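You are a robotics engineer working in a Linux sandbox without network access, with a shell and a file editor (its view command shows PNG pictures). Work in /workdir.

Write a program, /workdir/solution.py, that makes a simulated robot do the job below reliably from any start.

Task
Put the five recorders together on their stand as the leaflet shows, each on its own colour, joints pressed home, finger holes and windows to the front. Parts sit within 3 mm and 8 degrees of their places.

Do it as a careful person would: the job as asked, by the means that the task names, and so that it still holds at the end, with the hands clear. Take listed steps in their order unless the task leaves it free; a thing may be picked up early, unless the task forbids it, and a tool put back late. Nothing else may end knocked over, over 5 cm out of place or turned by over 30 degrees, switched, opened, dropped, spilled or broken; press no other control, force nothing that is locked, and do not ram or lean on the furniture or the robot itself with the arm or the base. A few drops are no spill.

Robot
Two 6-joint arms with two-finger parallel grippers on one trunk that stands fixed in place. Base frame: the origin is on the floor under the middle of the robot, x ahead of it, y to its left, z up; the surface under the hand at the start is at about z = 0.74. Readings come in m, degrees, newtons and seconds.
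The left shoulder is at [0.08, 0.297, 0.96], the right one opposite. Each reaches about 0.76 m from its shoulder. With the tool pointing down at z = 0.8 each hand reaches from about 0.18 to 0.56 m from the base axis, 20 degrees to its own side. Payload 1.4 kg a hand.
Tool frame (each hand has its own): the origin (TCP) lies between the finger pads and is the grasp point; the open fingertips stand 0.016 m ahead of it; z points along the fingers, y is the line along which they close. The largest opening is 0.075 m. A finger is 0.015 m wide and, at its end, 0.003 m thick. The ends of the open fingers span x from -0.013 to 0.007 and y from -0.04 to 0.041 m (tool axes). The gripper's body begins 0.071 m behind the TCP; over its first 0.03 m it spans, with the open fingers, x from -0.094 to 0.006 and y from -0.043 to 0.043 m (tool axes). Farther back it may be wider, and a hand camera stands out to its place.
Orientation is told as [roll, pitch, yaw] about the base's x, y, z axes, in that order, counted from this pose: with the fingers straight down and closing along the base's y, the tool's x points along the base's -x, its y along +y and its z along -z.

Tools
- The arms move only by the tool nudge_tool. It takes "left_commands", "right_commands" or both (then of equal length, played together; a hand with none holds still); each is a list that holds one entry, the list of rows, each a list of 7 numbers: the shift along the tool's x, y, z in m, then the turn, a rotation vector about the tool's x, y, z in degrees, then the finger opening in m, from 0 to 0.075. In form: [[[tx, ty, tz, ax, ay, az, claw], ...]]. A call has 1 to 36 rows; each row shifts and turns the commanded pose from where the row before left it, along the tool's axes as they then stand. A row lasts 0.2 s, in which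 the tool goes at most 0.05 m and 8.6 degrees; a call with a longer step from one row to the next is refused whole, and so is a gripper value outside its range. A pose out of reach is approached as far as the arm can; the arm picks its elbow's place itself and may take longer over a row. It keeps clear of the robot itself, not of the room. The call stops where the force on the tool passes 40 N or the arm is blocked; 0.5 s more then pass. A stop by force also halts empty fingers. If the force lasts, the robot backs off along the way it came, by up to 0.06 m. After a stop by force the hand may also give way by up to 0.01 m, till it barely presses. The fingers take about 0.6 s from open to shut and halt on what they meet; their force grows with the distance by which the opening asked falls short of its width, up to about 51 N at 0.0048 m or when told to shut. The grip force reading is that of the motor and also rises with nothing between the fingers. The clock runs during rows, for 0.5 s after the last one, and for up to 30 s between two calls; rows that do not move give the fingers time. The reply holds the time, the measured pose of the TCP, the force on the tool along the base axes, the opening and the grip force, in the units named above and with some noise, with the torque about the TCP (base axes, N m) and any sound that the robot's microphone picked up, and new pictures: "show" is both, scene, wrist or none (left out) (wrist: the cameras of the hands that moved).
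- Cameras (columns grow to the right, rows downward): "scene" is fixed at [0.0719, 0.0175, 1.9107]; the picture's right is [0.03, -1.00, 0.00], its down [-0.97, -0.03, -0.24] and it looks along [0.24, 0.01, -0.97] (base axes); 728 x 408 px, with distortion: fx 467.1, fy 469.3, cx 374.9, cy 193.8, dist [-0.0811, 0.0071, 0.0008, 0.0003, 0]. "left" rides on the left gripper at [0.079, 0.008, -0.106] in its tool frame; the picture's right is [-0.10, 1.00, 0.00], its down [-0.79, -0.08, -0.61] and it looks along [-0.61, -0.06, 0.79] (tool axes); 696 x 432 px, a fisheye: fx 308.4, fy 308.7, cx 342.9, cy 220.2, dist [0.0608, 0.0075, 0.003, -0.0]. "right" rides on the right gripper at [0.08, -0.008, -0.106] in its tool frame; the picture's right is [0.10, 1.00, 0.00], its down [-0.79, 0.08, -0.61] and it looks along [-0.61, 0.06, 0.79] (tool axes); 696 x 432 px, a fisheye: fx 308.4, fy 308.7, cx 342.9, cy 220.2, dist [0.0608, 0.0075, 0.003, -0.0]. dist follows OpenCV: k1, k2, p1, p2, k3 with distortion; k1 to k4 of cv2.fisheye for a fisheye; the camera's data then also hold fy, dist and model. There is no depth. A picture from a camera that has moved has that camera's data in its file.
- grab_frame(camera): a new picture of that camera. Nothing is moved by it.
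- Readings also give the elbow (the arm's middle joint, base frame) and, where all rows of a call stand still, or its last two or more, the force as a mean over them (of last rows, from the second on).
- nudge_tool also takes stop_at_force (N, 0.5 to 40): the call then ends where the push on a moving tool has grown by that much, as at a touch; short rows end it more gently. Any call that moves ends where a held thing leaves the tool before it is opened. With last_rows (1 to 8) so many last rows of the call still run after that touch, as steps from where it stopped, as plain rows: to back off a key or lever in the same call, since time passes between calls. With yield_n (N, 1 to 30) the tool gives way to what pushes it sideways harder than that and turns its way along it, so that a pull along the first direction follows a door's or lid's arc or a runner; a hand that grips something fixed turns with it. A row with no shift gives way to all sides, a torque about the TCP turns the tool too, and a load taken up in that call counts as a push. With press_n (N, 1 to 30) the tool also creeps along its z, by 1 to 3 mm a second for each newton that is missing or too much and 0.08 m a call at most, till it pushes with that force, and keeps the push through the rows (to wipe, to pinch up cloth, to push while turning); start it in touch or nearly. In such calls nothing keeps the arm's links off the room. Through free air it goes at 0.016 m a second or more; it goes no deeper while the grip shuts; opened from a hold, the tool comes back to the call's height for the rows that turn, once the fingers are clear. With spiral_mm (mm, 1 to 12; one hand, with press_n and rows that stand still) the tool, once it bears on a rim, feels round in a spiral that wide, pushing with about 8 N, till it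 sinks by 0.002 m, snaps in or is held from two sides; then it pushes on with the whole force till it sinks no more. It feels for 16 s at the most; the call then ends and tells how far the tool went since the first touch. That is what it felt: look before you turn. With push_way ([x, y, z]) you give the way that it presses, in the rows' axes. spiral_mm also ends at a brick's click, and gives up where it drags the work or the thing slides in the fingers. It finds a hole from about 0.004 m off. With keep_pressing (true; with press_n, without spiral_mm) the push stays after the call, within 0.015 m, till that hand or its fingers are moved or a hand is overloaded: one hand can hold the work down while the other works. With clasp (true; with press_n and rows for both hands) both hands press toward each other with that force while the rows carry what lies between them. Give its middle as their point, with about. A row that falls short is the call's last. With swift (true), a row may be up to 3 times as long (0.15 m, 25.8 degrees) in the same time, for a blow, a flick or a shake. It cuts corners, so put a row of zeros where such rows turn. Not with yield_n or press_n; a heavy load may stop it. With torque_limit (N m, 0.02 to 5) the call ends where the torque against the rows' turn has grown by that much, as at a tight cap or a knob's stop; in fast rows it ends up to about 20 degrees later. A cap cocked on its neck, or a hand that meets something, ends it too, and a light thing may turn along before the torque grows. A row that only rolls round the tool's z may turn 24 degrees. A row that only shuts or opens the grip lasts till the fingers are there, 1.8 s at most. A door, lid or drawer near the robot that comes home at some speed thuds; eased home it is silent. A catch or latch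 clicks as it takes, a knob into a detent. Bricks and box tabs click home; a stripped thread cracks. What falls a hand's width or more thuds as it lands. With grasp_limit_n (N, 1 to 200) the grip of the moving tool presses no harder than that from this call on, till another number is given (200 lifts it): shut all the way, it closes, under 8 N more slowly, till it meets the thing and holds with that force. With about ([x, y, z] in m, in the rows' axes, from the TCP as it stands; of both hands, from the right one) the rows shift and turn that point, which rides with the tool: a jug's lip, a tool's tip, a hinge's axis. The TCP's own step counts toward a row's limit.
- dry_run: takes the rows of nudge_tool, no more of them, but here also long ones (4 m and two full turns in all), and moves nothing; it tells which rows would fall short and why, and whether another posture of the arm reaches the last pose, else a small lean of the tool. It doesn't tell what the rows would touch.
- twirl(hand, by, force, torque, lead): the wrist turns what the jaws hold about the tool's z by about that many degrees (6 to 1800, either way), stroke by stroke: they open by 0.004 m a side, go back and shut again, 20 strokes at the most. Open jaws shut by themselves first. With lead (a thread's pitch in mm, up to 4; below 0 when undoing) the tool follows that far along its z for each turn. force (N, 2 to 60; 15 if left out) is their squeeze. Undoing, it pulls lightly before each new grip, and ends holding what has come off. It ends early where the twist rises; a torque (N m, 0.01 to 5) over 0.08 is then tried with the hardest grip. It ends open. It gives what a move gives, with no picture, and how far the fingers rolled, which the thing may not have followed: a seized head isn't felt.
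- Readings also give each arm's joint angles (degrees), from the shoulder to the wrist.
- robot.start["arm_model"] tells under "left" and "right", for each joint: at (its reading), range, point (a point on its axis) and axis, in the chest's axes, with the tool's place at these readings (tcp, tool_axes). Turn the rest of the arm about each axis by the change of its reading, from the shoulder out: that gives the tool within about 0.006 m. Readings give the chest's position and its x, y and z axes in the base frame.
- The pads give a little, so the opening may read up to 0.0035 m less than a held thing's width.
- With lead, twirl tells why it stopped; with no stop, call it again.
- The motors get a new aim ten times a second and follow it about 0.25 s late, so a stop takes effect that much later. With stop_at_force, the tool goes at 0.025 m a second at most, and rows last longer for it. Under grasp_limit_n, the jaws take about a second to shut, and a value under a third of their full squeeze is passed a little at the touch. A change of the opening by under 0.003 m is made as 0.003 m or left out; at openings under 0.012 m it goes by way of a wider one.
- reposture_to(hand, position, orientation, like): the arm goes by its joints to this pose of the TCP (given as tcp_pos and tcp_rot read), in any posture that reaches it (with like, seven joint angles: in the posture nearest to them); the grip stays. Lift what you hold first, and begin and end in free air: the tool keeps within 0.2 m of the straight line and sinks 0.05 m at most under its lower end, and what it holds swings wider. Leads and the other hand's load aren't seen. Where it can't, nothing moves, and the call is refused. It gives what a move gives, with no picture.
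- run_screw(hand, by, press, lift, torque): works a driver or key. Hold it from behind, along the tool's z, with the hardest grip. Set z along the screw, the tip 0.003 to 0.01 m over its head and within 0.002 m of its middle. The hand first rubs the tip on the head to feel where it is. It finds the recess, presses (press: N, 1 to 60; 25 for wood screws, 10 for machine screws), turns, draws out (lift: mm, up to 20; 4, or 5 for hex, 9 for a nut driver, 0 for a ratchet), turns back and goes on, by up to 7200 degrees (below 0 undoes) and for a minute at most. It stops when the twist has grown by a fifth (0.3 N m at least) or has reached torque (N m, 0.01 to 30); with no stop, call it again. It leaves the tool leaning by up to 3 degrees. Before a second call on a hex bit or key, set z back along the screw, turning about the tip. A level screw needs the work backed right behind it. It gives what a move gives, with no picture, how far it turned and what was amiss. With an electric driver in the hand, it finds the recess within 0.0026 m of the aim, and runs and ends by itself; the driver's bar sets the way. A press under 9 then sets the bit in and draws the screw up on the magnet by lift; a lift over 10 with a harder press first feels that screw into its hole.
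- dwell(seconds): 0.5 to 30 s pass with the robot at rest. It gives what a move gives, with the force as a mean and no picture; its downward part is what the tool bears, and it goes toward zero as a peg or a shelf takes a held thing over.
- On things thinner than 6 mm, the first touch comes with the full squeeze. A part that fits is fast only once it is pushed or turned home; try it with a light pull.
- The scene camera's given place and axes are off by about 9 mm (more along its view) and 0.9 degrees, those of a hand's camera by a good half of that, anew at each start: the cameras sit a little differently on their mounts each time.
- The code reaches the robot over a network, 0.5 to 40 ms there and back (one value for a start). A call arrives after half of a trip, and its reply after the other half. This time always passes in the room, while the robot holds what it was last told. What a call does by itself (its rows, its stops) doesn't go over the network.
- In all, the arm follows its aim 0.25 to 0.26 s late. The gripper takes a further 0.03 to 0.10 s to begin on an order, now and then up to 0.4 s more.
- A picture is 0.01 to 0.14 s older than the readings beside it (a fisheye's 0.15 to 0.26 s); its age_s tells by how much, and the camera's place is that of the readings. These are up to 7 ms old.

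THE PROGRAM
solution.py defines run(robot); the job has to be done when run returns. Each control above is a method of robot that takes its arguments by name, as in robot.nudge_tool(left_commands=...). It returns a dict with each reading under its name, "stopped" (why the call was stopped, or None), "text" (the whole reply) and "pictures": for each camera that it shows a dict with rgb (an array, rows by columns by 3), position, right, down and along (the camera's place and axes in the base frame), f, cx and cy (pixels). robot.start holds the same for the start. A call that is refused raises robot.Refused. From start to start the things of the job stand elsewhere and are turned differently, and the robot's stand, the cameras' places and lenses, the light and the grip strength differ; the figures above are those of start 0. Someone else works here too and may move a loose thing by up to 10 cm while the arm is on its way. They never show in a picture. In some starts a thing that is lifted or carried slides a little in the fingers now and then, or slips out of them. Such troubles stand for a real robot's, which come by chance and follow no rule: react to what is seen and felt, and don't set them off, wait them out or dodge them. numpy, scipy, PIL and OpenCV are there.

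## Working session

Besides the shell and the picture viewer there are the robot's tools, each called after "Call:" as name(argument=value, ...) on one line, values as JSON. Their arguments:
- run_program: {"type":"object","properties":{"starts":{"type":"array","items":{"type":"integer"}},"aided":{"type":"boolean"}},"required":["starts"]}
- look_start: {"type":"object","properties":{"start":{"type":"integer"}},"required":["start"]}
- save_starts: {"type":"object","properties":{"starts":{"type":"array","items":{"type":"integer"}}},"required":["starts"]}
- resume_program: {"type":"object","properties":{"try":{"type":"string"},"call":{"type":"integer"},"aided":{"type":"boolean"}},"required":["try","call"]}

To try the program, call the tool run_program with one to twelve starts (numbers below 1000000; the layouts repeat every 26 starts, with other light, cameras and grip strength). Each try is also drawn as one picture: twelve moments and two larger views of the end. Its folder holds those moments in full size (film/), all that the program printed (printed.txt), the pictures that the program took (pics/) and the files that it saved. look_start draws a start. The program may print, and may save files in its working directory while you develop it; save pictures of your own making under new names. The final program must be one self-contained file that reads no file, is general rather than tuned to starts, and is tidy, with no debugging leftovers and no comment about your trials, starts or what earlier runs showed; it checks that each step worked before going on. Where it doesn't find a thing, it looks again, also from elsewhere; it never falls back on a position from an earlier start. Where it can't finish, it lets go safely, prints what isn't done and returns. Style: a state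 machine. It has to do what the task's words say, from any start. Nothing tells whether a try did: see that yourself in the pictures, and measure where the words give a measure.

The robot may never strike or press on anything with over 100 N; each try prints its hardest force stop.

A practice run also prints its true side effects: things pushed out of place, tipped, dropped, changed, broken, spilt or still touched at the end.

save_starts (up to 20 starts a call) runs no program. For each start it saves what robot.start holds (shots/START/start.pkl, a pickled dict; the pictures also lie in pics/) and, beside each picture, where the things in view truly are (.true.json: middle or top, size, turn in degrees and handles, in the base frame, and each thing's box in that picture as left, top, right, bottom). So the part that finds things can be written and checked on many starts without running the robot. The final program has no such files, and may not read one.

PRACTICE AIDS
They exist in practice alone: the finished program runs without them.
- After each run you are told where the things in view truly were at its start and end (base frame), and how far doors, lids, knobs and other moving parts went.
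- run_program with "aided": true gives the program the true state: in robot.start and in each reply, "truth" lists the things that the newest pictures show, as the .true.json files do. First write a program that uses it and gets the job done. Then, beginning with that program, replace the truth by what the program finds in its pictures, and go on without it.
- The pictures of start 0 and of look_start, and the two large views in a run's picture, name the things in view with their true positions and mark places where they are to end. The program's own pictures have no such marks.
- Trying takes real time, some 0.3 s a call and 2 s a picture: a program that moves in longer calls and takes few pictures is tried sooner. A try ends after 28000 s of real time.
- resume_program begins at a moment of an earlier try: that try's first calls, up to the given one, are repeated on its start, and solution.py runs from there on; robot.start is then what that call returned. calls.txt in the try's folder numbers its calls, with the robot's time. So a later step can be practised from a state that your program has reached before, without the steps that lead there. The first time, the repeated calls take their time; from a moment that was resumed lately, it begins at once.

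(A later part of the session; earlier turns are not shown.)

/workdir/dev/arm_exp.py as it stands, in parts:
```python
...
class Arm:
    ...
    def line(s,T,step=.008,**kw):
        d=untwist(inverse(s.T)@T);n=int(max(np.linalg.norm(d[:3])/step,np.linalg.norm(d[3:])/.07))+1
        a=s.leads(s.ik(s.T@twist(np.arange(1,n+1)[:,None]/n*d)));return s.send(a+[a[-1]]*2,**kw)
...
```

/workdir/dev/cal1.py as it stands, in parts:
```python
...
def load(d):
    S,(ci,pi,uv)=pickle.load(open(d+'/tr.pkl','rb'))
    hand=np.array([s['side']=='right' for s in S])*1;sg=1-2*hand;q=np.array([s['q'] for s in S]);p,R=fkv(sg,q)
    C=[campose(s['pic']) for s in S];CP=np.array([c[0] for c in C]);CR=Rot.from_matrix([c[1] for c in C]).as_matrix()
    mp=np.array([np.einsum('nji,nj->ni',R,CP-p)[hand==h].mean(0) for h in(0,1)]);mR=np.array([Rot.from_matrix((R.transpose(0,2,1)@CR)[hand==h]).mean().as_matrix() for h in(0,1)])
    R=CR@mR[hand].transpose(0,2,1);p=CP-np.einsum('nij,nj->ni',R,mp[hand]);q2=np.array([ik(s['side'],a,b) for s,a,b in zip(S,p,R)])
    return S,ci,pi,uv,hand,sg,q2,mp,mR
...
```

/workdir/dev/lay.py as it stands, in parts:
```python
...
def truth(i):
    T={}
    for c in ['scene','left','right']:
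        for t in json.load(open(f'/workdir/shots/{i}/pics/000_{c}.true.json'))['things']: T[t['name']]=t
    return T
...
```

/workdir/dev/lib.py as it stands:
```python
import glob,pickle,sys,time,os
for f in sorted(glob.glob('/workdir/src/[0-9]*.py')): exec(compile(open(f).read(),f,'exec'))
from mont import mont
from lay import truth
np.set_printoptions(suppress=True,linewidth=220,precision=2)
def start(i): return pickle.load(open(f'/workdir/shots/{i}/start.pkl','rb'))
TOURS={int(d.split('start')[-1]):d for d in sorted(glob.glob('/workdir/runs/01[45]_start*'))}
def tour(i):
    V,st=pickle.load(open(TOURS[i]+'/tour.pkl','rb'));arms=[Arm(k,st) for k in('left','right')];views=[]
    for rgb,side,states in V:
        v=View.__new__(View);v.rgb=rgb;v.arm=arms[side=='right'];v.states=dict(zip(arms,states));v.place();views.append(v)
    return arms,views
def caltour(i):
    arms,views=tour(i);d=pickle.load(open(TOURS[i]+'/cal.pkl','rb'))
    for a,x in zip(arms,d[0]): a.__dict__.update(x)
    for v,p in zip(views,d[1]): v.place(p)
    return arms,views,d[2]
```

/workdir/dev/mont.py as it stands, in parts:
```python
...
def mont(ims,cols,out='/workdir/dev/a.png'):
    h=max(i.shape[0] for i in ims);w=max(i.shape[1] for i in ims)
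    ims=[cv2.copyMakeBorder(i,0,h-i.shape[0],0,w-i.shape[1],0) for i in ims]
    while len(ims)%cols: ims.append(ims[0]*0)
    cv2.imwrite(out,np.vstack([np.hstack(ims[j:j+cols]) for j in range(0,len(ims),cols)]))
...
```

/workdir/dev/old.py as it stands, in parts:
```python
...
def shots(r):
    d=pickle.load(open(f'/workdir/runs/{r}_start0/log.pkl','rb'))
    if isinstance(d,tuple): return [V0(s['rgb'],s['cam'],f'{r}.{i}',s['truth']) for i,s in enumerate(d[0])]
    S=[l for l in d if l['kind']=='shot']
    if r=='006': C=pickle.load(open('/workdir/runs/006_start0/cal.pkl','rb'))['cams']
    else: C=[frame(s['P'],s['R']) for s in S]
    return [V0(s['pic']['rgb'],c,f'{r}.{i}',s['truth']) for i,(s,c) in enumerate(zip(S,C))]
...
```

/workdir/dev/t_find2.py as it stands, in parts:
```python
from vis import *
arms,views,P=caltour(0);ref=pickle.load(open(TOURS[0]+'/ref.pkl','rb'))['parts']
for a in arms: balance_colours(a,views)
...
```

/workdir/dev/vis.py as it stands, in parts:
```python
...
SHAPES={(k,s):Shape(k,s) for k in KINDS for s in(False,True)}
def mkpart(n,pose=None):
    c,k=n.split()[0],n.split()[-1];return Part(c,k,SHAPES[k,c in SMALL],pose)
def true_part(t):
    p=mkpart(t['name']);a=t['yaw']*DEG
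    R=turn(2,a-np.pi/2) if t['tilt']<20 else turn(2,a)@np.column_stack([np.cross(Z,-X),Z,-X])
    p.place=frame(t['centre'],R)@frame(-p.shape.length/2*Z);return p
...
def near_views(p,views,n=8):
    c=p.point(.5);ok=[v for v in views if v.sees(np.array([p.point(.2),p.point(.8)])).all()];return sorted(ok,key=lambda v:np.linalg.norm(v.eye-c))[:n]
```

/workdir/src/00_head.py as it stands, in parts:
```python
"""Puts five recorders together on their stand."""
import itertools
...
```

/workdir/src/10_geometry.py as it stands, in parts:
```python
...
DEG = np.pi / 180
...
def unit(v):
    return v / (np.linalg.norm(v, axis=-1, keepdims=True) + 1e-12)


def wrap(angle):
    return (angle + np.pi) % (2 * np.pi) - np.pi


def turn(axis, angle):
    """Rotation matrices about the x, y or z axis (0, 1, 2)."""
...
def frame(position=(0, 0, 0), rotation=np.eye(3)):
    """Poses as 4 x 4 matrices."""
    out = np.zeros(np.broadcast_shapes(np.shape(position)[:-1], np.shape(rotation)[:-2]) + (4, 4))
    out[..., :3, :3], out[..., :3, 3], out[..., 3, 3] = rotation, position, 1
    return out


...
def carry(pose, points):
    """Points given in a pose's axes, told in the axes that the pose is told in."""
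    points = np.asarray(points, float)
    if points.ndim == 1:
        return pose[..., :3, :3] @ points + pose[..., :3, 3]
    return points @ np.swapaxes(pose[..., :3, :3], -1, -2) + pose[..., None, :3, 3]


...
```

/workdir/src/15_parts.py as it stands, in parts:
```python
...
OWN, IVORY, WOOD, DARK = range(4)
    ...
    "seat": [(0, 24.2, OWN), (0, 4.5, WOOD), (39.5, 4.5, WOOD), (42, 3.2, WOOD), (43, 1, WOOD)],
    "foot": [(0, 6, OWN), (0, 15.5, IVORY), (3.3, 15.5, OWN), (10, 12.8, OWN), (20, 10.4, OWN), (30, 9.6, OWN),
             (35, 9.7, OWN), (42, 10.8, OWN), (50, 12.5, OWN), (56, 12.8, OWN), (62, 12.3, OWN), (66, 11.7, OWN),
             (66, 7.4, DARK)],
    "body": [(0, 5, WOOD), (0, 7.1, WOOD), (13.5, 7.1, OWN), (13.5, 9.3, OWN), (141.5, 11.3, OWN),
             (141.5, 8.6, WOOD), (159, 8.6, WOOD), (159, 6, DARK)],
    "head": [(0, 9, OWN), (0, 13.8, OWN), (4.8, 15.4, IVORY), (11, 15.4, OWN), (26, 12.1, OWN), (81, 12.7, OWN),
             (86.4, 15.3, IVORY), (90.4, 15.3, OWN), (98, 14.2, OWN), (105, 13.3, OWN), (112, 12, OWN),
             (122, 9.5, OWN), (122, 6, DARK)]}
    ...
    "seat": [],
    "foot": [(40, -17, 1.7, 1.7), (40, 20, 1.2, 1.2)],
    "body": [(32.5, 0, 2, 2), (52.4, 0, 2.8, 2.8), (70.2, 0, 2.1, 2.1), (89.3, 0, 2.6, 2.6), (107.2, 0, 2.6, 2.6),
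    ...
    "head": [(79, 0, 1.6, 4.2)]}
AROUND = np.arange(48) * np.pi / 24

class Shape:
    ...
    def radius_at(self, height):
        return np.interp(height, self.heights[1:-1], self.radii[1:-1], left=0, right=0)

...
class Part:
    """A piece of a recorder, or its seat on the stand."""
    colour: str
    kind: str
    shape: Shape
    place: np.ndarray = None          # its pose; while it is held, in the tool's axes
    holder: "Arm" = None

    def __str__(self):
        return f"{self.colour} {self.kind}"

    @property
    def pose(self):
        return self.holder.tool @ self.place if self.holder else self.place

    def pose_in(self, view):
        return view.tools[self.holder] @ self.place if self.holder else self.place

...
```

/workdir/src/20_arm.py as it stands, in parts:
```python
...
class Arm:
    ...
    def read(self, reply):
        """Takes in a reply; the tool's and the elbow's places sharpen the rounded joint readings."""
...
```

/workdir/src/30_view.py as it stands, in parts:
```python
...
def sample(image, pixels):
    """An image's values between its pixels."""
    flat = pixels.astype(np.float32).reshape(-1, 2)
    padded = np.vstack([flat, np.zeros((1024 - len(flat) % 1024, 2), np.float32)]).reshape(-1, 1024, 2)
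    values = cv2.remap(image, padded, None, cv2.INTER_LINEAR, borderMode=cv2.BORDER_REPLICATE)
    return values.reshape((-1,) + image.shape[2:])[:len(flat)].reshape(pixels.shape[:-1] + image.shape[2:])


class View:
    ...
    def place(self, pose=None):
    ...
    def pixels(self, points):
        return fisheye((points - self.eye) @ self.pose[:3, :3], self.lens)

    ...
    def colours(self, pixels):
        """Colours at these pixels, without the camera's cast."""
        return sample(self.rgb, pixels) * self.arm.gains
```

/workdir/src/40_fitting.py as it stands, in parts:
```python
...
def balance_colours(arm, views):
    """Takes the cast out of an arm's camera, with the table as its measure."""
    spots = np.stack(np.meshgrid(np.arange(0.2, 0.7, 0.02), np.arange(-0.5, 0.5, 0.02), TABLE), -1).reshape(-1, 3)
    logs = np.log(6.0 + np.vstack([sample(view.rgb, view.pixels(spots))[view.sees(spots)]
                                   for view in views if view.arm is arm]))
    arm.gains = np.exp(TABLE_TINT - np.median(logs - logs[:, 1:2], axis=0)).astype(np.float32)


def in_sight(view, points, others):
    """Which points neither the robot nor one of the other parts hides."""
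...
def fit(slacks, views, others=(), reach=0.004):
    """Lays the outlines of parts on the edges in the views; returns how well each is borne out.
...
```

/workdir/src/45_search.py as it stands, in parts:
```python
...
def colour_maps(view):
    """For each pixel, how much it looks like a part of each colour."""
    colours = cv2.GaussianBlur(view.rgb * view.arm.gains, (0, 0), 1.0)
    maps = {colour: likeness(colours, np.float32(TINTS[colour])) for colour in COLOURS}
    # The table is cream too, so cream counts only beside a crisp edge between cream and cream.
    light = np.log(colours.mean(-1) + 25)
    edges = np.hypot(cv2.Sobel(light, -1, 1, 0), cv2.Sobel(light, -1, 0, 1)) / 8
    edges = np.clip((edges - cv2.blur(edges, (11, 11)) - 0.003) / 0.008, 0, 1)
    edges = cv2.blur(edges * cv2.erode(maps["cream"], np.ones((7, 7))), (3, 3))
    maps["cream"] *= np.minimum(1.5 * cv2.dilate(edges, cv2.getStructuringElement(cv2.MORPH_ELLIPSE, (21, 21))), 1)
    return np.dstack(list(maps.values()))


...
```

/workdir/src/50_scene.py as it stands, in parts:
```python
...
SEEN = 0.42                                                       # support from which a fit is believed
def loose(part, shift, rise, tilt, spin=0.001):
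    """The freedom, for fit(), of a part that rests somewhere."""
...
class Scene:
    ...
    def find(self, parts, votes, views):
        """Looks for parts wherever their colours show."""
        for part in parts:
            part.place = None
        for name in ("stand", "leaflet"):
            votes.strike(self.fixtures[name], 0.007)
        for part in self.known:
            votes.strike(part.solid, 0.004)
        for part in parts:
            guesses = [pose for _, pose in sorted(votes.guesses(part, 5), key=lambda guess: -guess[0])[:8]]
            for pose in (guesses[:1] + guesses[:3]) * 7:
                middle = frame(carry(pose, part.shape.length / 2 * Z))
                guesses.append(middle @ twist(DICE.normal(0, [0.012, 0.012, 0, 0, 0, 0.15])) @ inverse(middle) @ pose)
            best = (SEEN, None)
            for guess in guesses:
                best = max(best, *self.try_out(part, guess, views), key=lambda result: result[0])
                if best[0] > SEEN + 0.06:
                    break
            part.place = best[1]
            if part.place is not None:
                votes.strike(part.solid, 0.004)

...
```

View /workdir/dev/a.png

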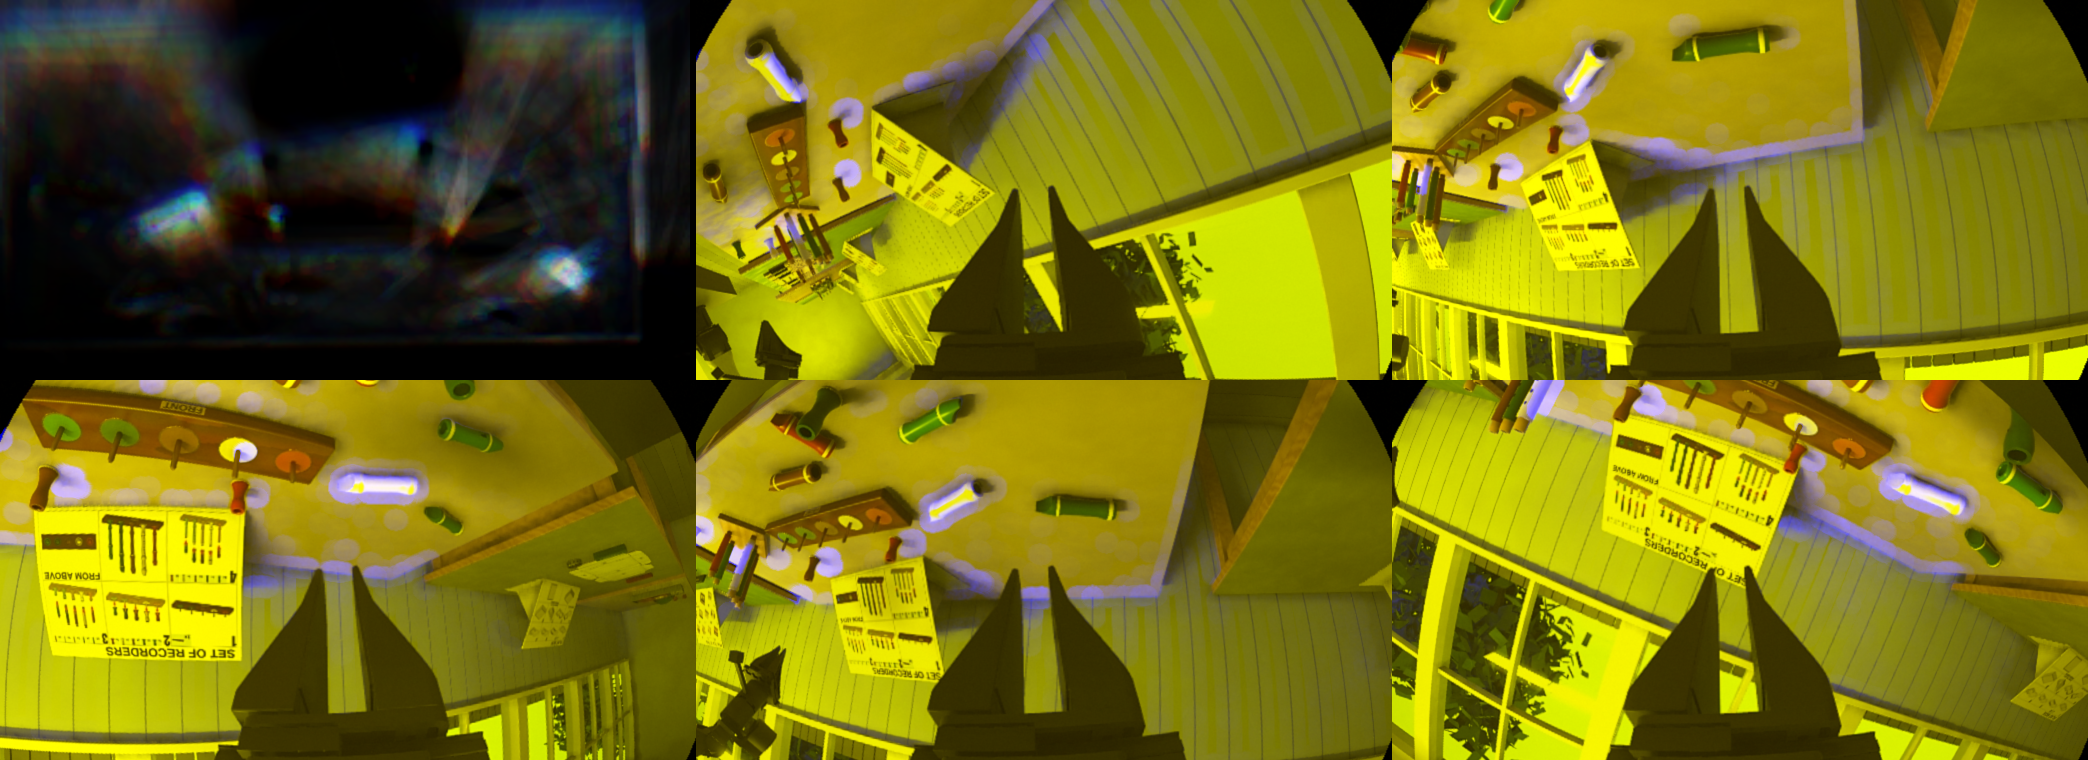

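```bash
cd /workdir/src; python3 - <<'E'
s=open('45_search.py').read()
s=s.replace('''    maps["cream"] *= np.minimum(1.5 * cv2.dilate(edges, cv2.getStructuringElement(cv2.MORPH_ELLIPSE, (21, 21))), 1)
''','''    disc = cv2.getStructuringElement(cv2.MORPH_ELLIPSE, (21, 21))
    maps["cream"] = cv2.morphologyEx(maps["cream"], cv2.MORPH_CLOSE, disc) * np.minimum(1.5 * cv2.dilate(edges, disc), 1)
''')
open('45_search.py','w').write(s)
s=open('50_scene.py').read()
s=s.replace('''        for part in parts:
            guesses = [pose for _, pose in sorted(votes.guesses(part, 5), key=lambda guess: -guess[0])[:8]]
''','''        for effort, part in itertools.product((3, 36), parts):
            if part.place is not None:
                continue
            guesses = [pose for _, pose in sorted(votes.guesses(part, 5), key=lambda guess: -guess[0])[:8]]
''').replace("for guess in guesses:","for guess in guesses[:effort]:").replace("best = (SEEN, None)","best = (SEEN + 0.15 / effort, None)")
open('50_scene.py','w').write(s)
E
cd ../dev;(python3 t_find.py 0 1 4 6 9 11 >a.txt & python3 t_find.py 13 18 20 21 22 24 > b.txt; wait); cat a.txt b.txt | grep -v level | awk '{print $1,$2,$4,$5,$6,$7,$NF}' | paste - - - -
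```

```text
0 0 [] 104 good 0.45 9.0	0 1 [] 103 good 0.46 17.9	1 0 [] 36 good 0.48 5.4	1 1 [] 36 good 0.48 11.0
4 0 [] 52 good 0.49 6.3	4 1 [] 54 good 0.49 13.0	6 0 [] 46 good 0.48 5.9	6 1 [] 42 good 0.48 11.8
9 0 [] 30 good 0.52 5.1	9 1 [] 32 good 0.52 10.5	11 0 [] 38 good 0.48 5.6	11 1 [] 38 good 0.48 10.9
13 0 [] 38 good 0.54 6.1	13 1 [] 38 good 0.54 11.8	18 0 [] 49 good 0.50 6.4	18 1 [] 51 good 0.50 12.8
20 0 [] 48 good 0.48 6.2	20 1 [] 44 good 0.48 12.3	21 0 [] 34 good 0.48 5.6	21 1 [] 34 good 0.48 11.0
22 0 [] 38 good 0.50 5.8	22 1 [] 38 good 0.50 11.5	24 0 [] 159 good 0.45 11.2	24 1 [] 137 good 0.45 22.5
```

```bash
cd /workdir/dev; cat > p11.py <<'E'
from vis import *
import collections
N=collections.defaultdict(float);D=collections.defaultdict(float)
for i in TOURS:
    arms,views,P=caltour(i);ref=pickle.load(open(TOURS[i]+'/ref.pkl','rb'))
    parts=[mkpart(n,p) for n,p in ref['parts'].items()]
    for p in parts:
        if p.kind=='seat': continue
        t=ref['W']@true_part(truth(i)[p.colour+' recorder '+p.kind]).place;x=p.place[:3,:3].T@t[:3,0];p.place=p.place@frame(rotation=turn(2,np.arctan2(x[1],x[0])))
        sh=p.shape;s=np.linspace(.995,.005,330)*sh.length;a=np.arange(-180,180,1.2)*DEG;n=turn(2,a)[...,0];G=carry(p.place,sh.radius_at(s)[:,None,None]*n+s[:,None,None]*Z)
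        for v in near_views(p,views,6):
            w=unit(v.eye-G);c=(w*(n@p.place[:3,:3].T)).sum(-1).clip(0);wt=(c/np.linalg.norm(v.eye-G,axis=-1))**8*in_sight(v,G.reshape(-1,3),[o for o in parts if o is not p]).reshape(c.shape)
            L=np.log(sample(v.rgb,v.pixels(G)).mean(-1)+6);L=L-np.median(L[80:230],0);k=p.kind,p.colour in SMALL;N[k]+=wt*L;D[k]+=wt
ims=[]
for k in sorted(N):
    im=cv2.cvtColor((150+N[k]/(D[k]+1)*250).clip(0,255).astype(np.uint8),cv2.COLOR_GRAY2BGR);im=cv2.resize(im,None,fx=1,fy=2,interpolation=cv2.INTER_CUBIC);L=SHAPES[k[0],False].length
    for s in np.arange(0,L,.01): y=int((.995-s/L)/.99*660);cv2.line(im,(0,y),(110,y),(0,255,255));cv2.putText(im,'%d'%round(s*1e3),(2,y-2),0,.4,(0,255,255))
    for a in range(-180,180,30): cv2.line(im,(int((a+180)/1.2),0),(int((a+180)/1.2),30+(a==0)*60),(0,255,255))
    ims.append(im)
mont(ims,6)
E
python3 p11.py
```

```text
(no output)
```

View /workdir/dev/a.png

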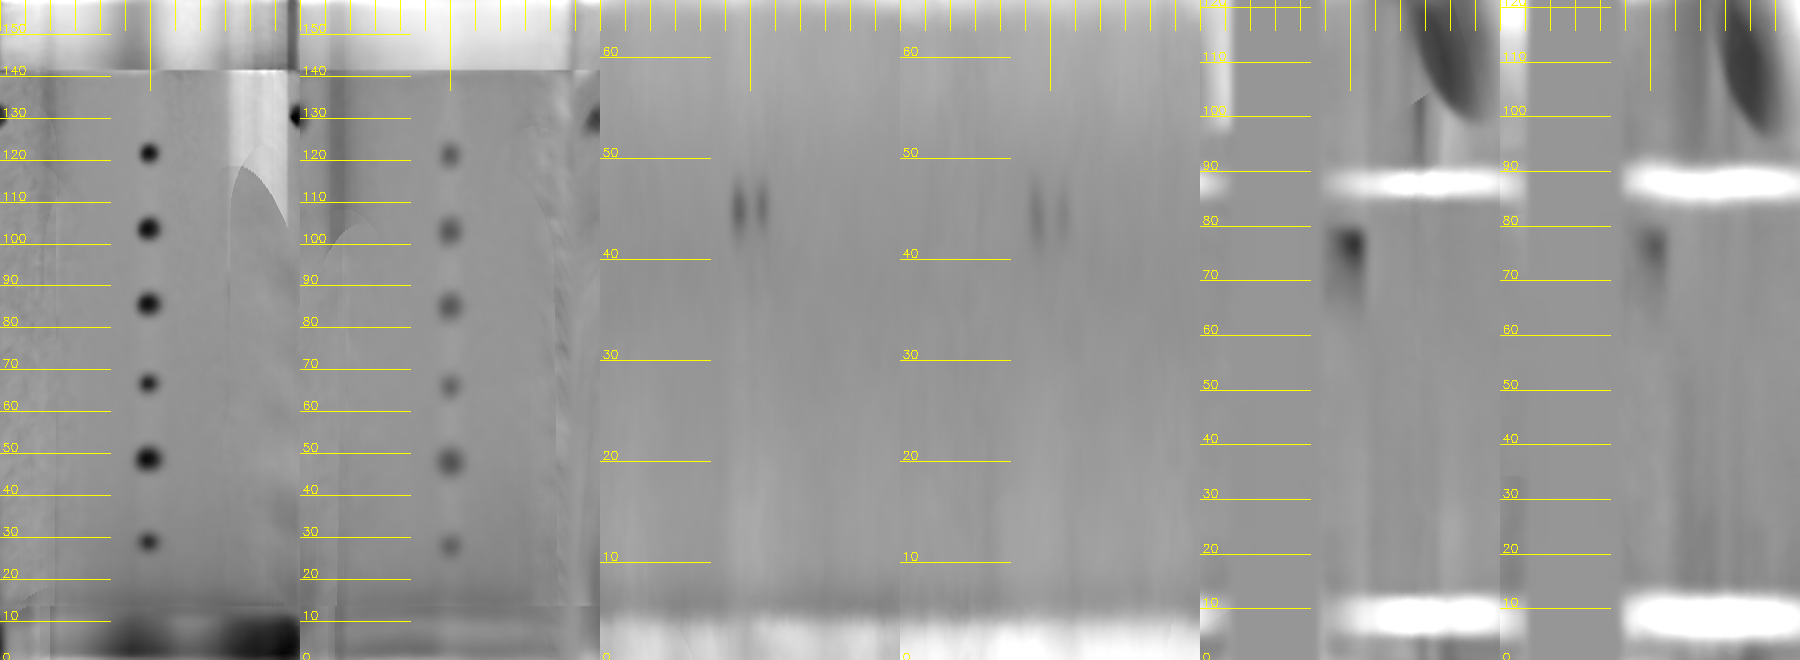

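```bash
cd /workdir/src; python3 - <<'E'
s=open('15_parts.py').read()
a=s.index('    "foot": [(40, -17');b=s.index('AROUND =')
s=s[:a]+'''    "foot": [(44.7, -14, 1.8, 1.8), (44.7, 14, 1.3, 1.3)],
    "body": [(28.4, 0, 2, 2), (48.2, 0, 2.8, 2.8), (66.3, 0, 2.1, 2.1), (85.3, 0, 2.6, 2.6), (103.3, 0, 2.6, 2.6),
             (121.5, 0, 2.3, 2.3), (130, 180, 2.3, 2.3)],
    "head": [(76.7, 0, 2, 4.2)]}
'''+s[b:]
s=s.replace('(3.3, 15.5, OWN)','(3.8, 15.4, OWN)').replace('(4.8, 15.4, IVORY), (11, 15.4, OWN)','(5.3, 15.4, IVORY), (11.2, 15.4, OWN)').replace('(86.4, 15.3, IVORY), (90.4, 15.3, OWN)','(86, 15.3, IVORY), (89.8, 15.3, OWN)')
s=s.replace('(13.5, 9.3, OWN), (141.5, 11.3, OWN)','(13.5, 9.5, OWN), (141.5, 11.45, OWN)')
s=s.replace('''    holder: "Arm" = None
''','''    holder: "Arm" = None
    faced: bool = False               # whether its holes or window have been seen
''')
open('15_parts.py','w').write(s)
E
cat >> 40_fitting.py <<'E'


SPINS = np.arange(-180, 180) * DEG


def mark_darkness(part, view, others):
    """For each mark and each turn of the part: the darkness found there, that expected, and its noise."""
    pose, shape = part.pose_in(view), part.shape
    grain = np.linalg.norm(carry(pose, shape.length / 2 * Z) - view.eye) / view.lens[0]
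    for height, angle, tall, wide in shape.marks:
        out = turn(2, SPINS + angle)[..., 0]
        heights = height + np.array([-0.3 * tall, 0.3 * tall, -tall - 2.2 * grain, tall + 2.2 * grain])[:, None, None]
        points = carry(pose, shape.radius_at(heights) * out + heights * Z)
        normals = unit(np.cross(np.cross(Z, out) @ pose[:3, :3].T, points[3] - points[2]))
        facing = (normals * unit(view.eye - points[0])).sum(1)
        light = view.colours(view.pixels(points)).max(-1) + 4
        plain = light[2:].min(0)
        clear = np.clip(facing / 0.15 - 1.5, 0, 1) * in_sight(view, points[0] + 0.002 * normals, others)
        bell = np.exp(-0.5 * (SPINS * shape.radius_at(height) / (0.6 * wide)) ** 2)
        found = np.convolve(np.tile((1 - light[:2].mean(0) / plain) * clear, 3), bell / bell.sum())[540:900]
        area = tall * wide * np.maximum(facing, 0) / grain ** 2
        yield found, 0.4 * clear * area / (area + 2), 0.025 + 1.5 / plain


def face(part, views, others):
    """Turns a part's axes so that x points where its holes or window are; tells whether they were seen."""
    marks = [mark for view in views for mark in mark_darkness(part, view, [p for p in others if p is not part])]
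    if not marks:
        return False
    found, expected, noise = np.moveaxis(marks, 1, 0)
    evidence = ((np.clip(found, 0, 1.3 * expected) - expected / 2) * expected / (noise ** 2 + expected ** 2 / 50)).sum(0)
    belief = np.exp(evidence - evidence.max()) * (1 + 300 * part.faced * np.exp(-0.5 * (SPINS / (12 * DEG)) ** 2))
    best = belief.argmax()
    near = np.abs(wrap(SPINS - SPINS[best])) < 12 * DEG
    seen = evidence[best] > 7 and belief[near].sum() > 0.95 * belief.sum()
    if seen:
        darkness = (expected / noise ** 2)[:, best] @ found * near
        belief = np.maximum(darkness - 0.85 * darkness.max(), 0)
    if seen or not part.faced:
        part.place = part.place @ frame(rotation=turn(2, np.angle(belief @ np.exp(1j * SPINS))))
    part.faced |= bool(seen)
    return seen
E
cd ../dev; cat > t_face.py <<'E'
from vis import *
import collections
R=collections.defaultdict(list)
for i in TOURS:
    arms,views,P=caltour(i);ref=pickle.load(open(TOURS[i]+'/ref.pkl','rb'))
    for a in arms: balance_colours(a,views)
    parts=[mkpart(n,p) for n,p in ref['parts'].items()]
    for p in parts:
        if p.kind=='seat': continue
        t=ref['W']@true_part(truth(i)[p.colour+' recorder '+p.kind]).place;V=near_views(p,views,8);fit({p:loose(p,.003,.003,.03)},V,parts,.002)
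        f=lambda:(lambda x:np.arctan2(x[1],x[0])/DEG)(t[:3,:3].T@p.place[:3,0]);b=f()
        s=face(p,V,parts);R[p.kind,bool(s)].append(round(f()))
        if p.kind=='head': R['beak',True].append(round(b))
for k in sorted(R): print(k,len(R[k]),*sorted(R[k]))
E
python3 t_face.py
```

```text
('beak', True) 60 -2 -2 -2 -2 -2 -2 -1 -1 -1 -1 -1 -1 -1 -1 -1 -1 -1 0 0 0 0 0 0 0 0 0 0 0 0 0 0 0 0 0 0 0 0 0 0 0 0 1 1 1 1 1 1 1 1 1 1 1 1 1 1 1 1 1 1 2
('body', True) 60 -4 -3 -3 -3 -2 -2 -2 -2 -2 -2 -2 -2 -2 -2 -2 -2 -2 -2 -2 -1 -1 -1 -1 -1 -1 -1 -1 -1 -1 -1 -1 -1 -1 -1 -1 -1 -1 0 0 0 0 0 0 0 0 0 0 0 0 0 1 1 1 1 1 1 2 2 2 3
('foot', False) 50 -170 -167 -166 -151 -140 -140 -119 -103 -88 -69 -51 -47 -44 -31 -30 -30 -30 -25 -19 -19 -11 -7 -4 -3 -2 -1 0 1 1 2 2 11 12 13 13 13 15 15 19 22 22 40 43 45 51 55 70 92 107 179
('foot', True) 10 -5 -3 -2 -2 -2 -2 -1 1 1 5
('head', False) 55 -136 -125 -116 -114 -113 -111 -101 -100 -97 -97 -97 -94 -92 -91 -91 -91 -90 -89 -88 -87 -87 -86 -86 -86 -84 -84 -84 -83 -81 -76 -75 -70 -70 -68 -66 -65 -64 -64 -63 -60 -59 -58 -57 -52 -51 -48 -47 -45 -40 -35 -11 -8 -7 -6 -6
('head', True) 5 0 1 2 4 8
```

```bash
cd /workdir/dev; cat > p12.py <<'E'
from old import *
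V=sum([shots(r) for r in('006','008','012')],[]);c=np.array([0,0,1.0])
V=[v for v in V if 10<v.pixels(c)[1]<400 and 20<v.pixels(c)[0]<680 and unit(c-v.eye)@v.pose[:3,2]>.3];V.sort(key=lambda v:-unit(c-v.eye)@v.pose[:3,2]);ims=[]
for v in V[:2]:
    im=(255*(v.rgb/255.)**.6).astype(np.uint8)[...,::-1].copy()
    for y in np.arange(-.3,.31,.1):
        for z in np.arange(.8,1.41,.1): cv2.circle(im,v.pixels(np.array([0,y,z])).astype(int).tolist(),2,(0,0,255) if abs(z-1)<.01 else (0,255,255),-1)
    ims.append(im)
ims.append(cv2.resize(cv2.imread(sorted(glob.glob('../runs/018_start0/film/*'))[-1]),(640,432)))
print(len(V));mont(ims,3)
E
python3 p12.py; ls ../runs/018_start0/film
```

```text
4
00_0s.png
01_11s.png
02_22s.png
03_34s.png
04_47s.png
05_59s.png
06_71s.png
07_82s.png
08_92s.png
09_104s.png
10_116s.png
11_127s.png
```

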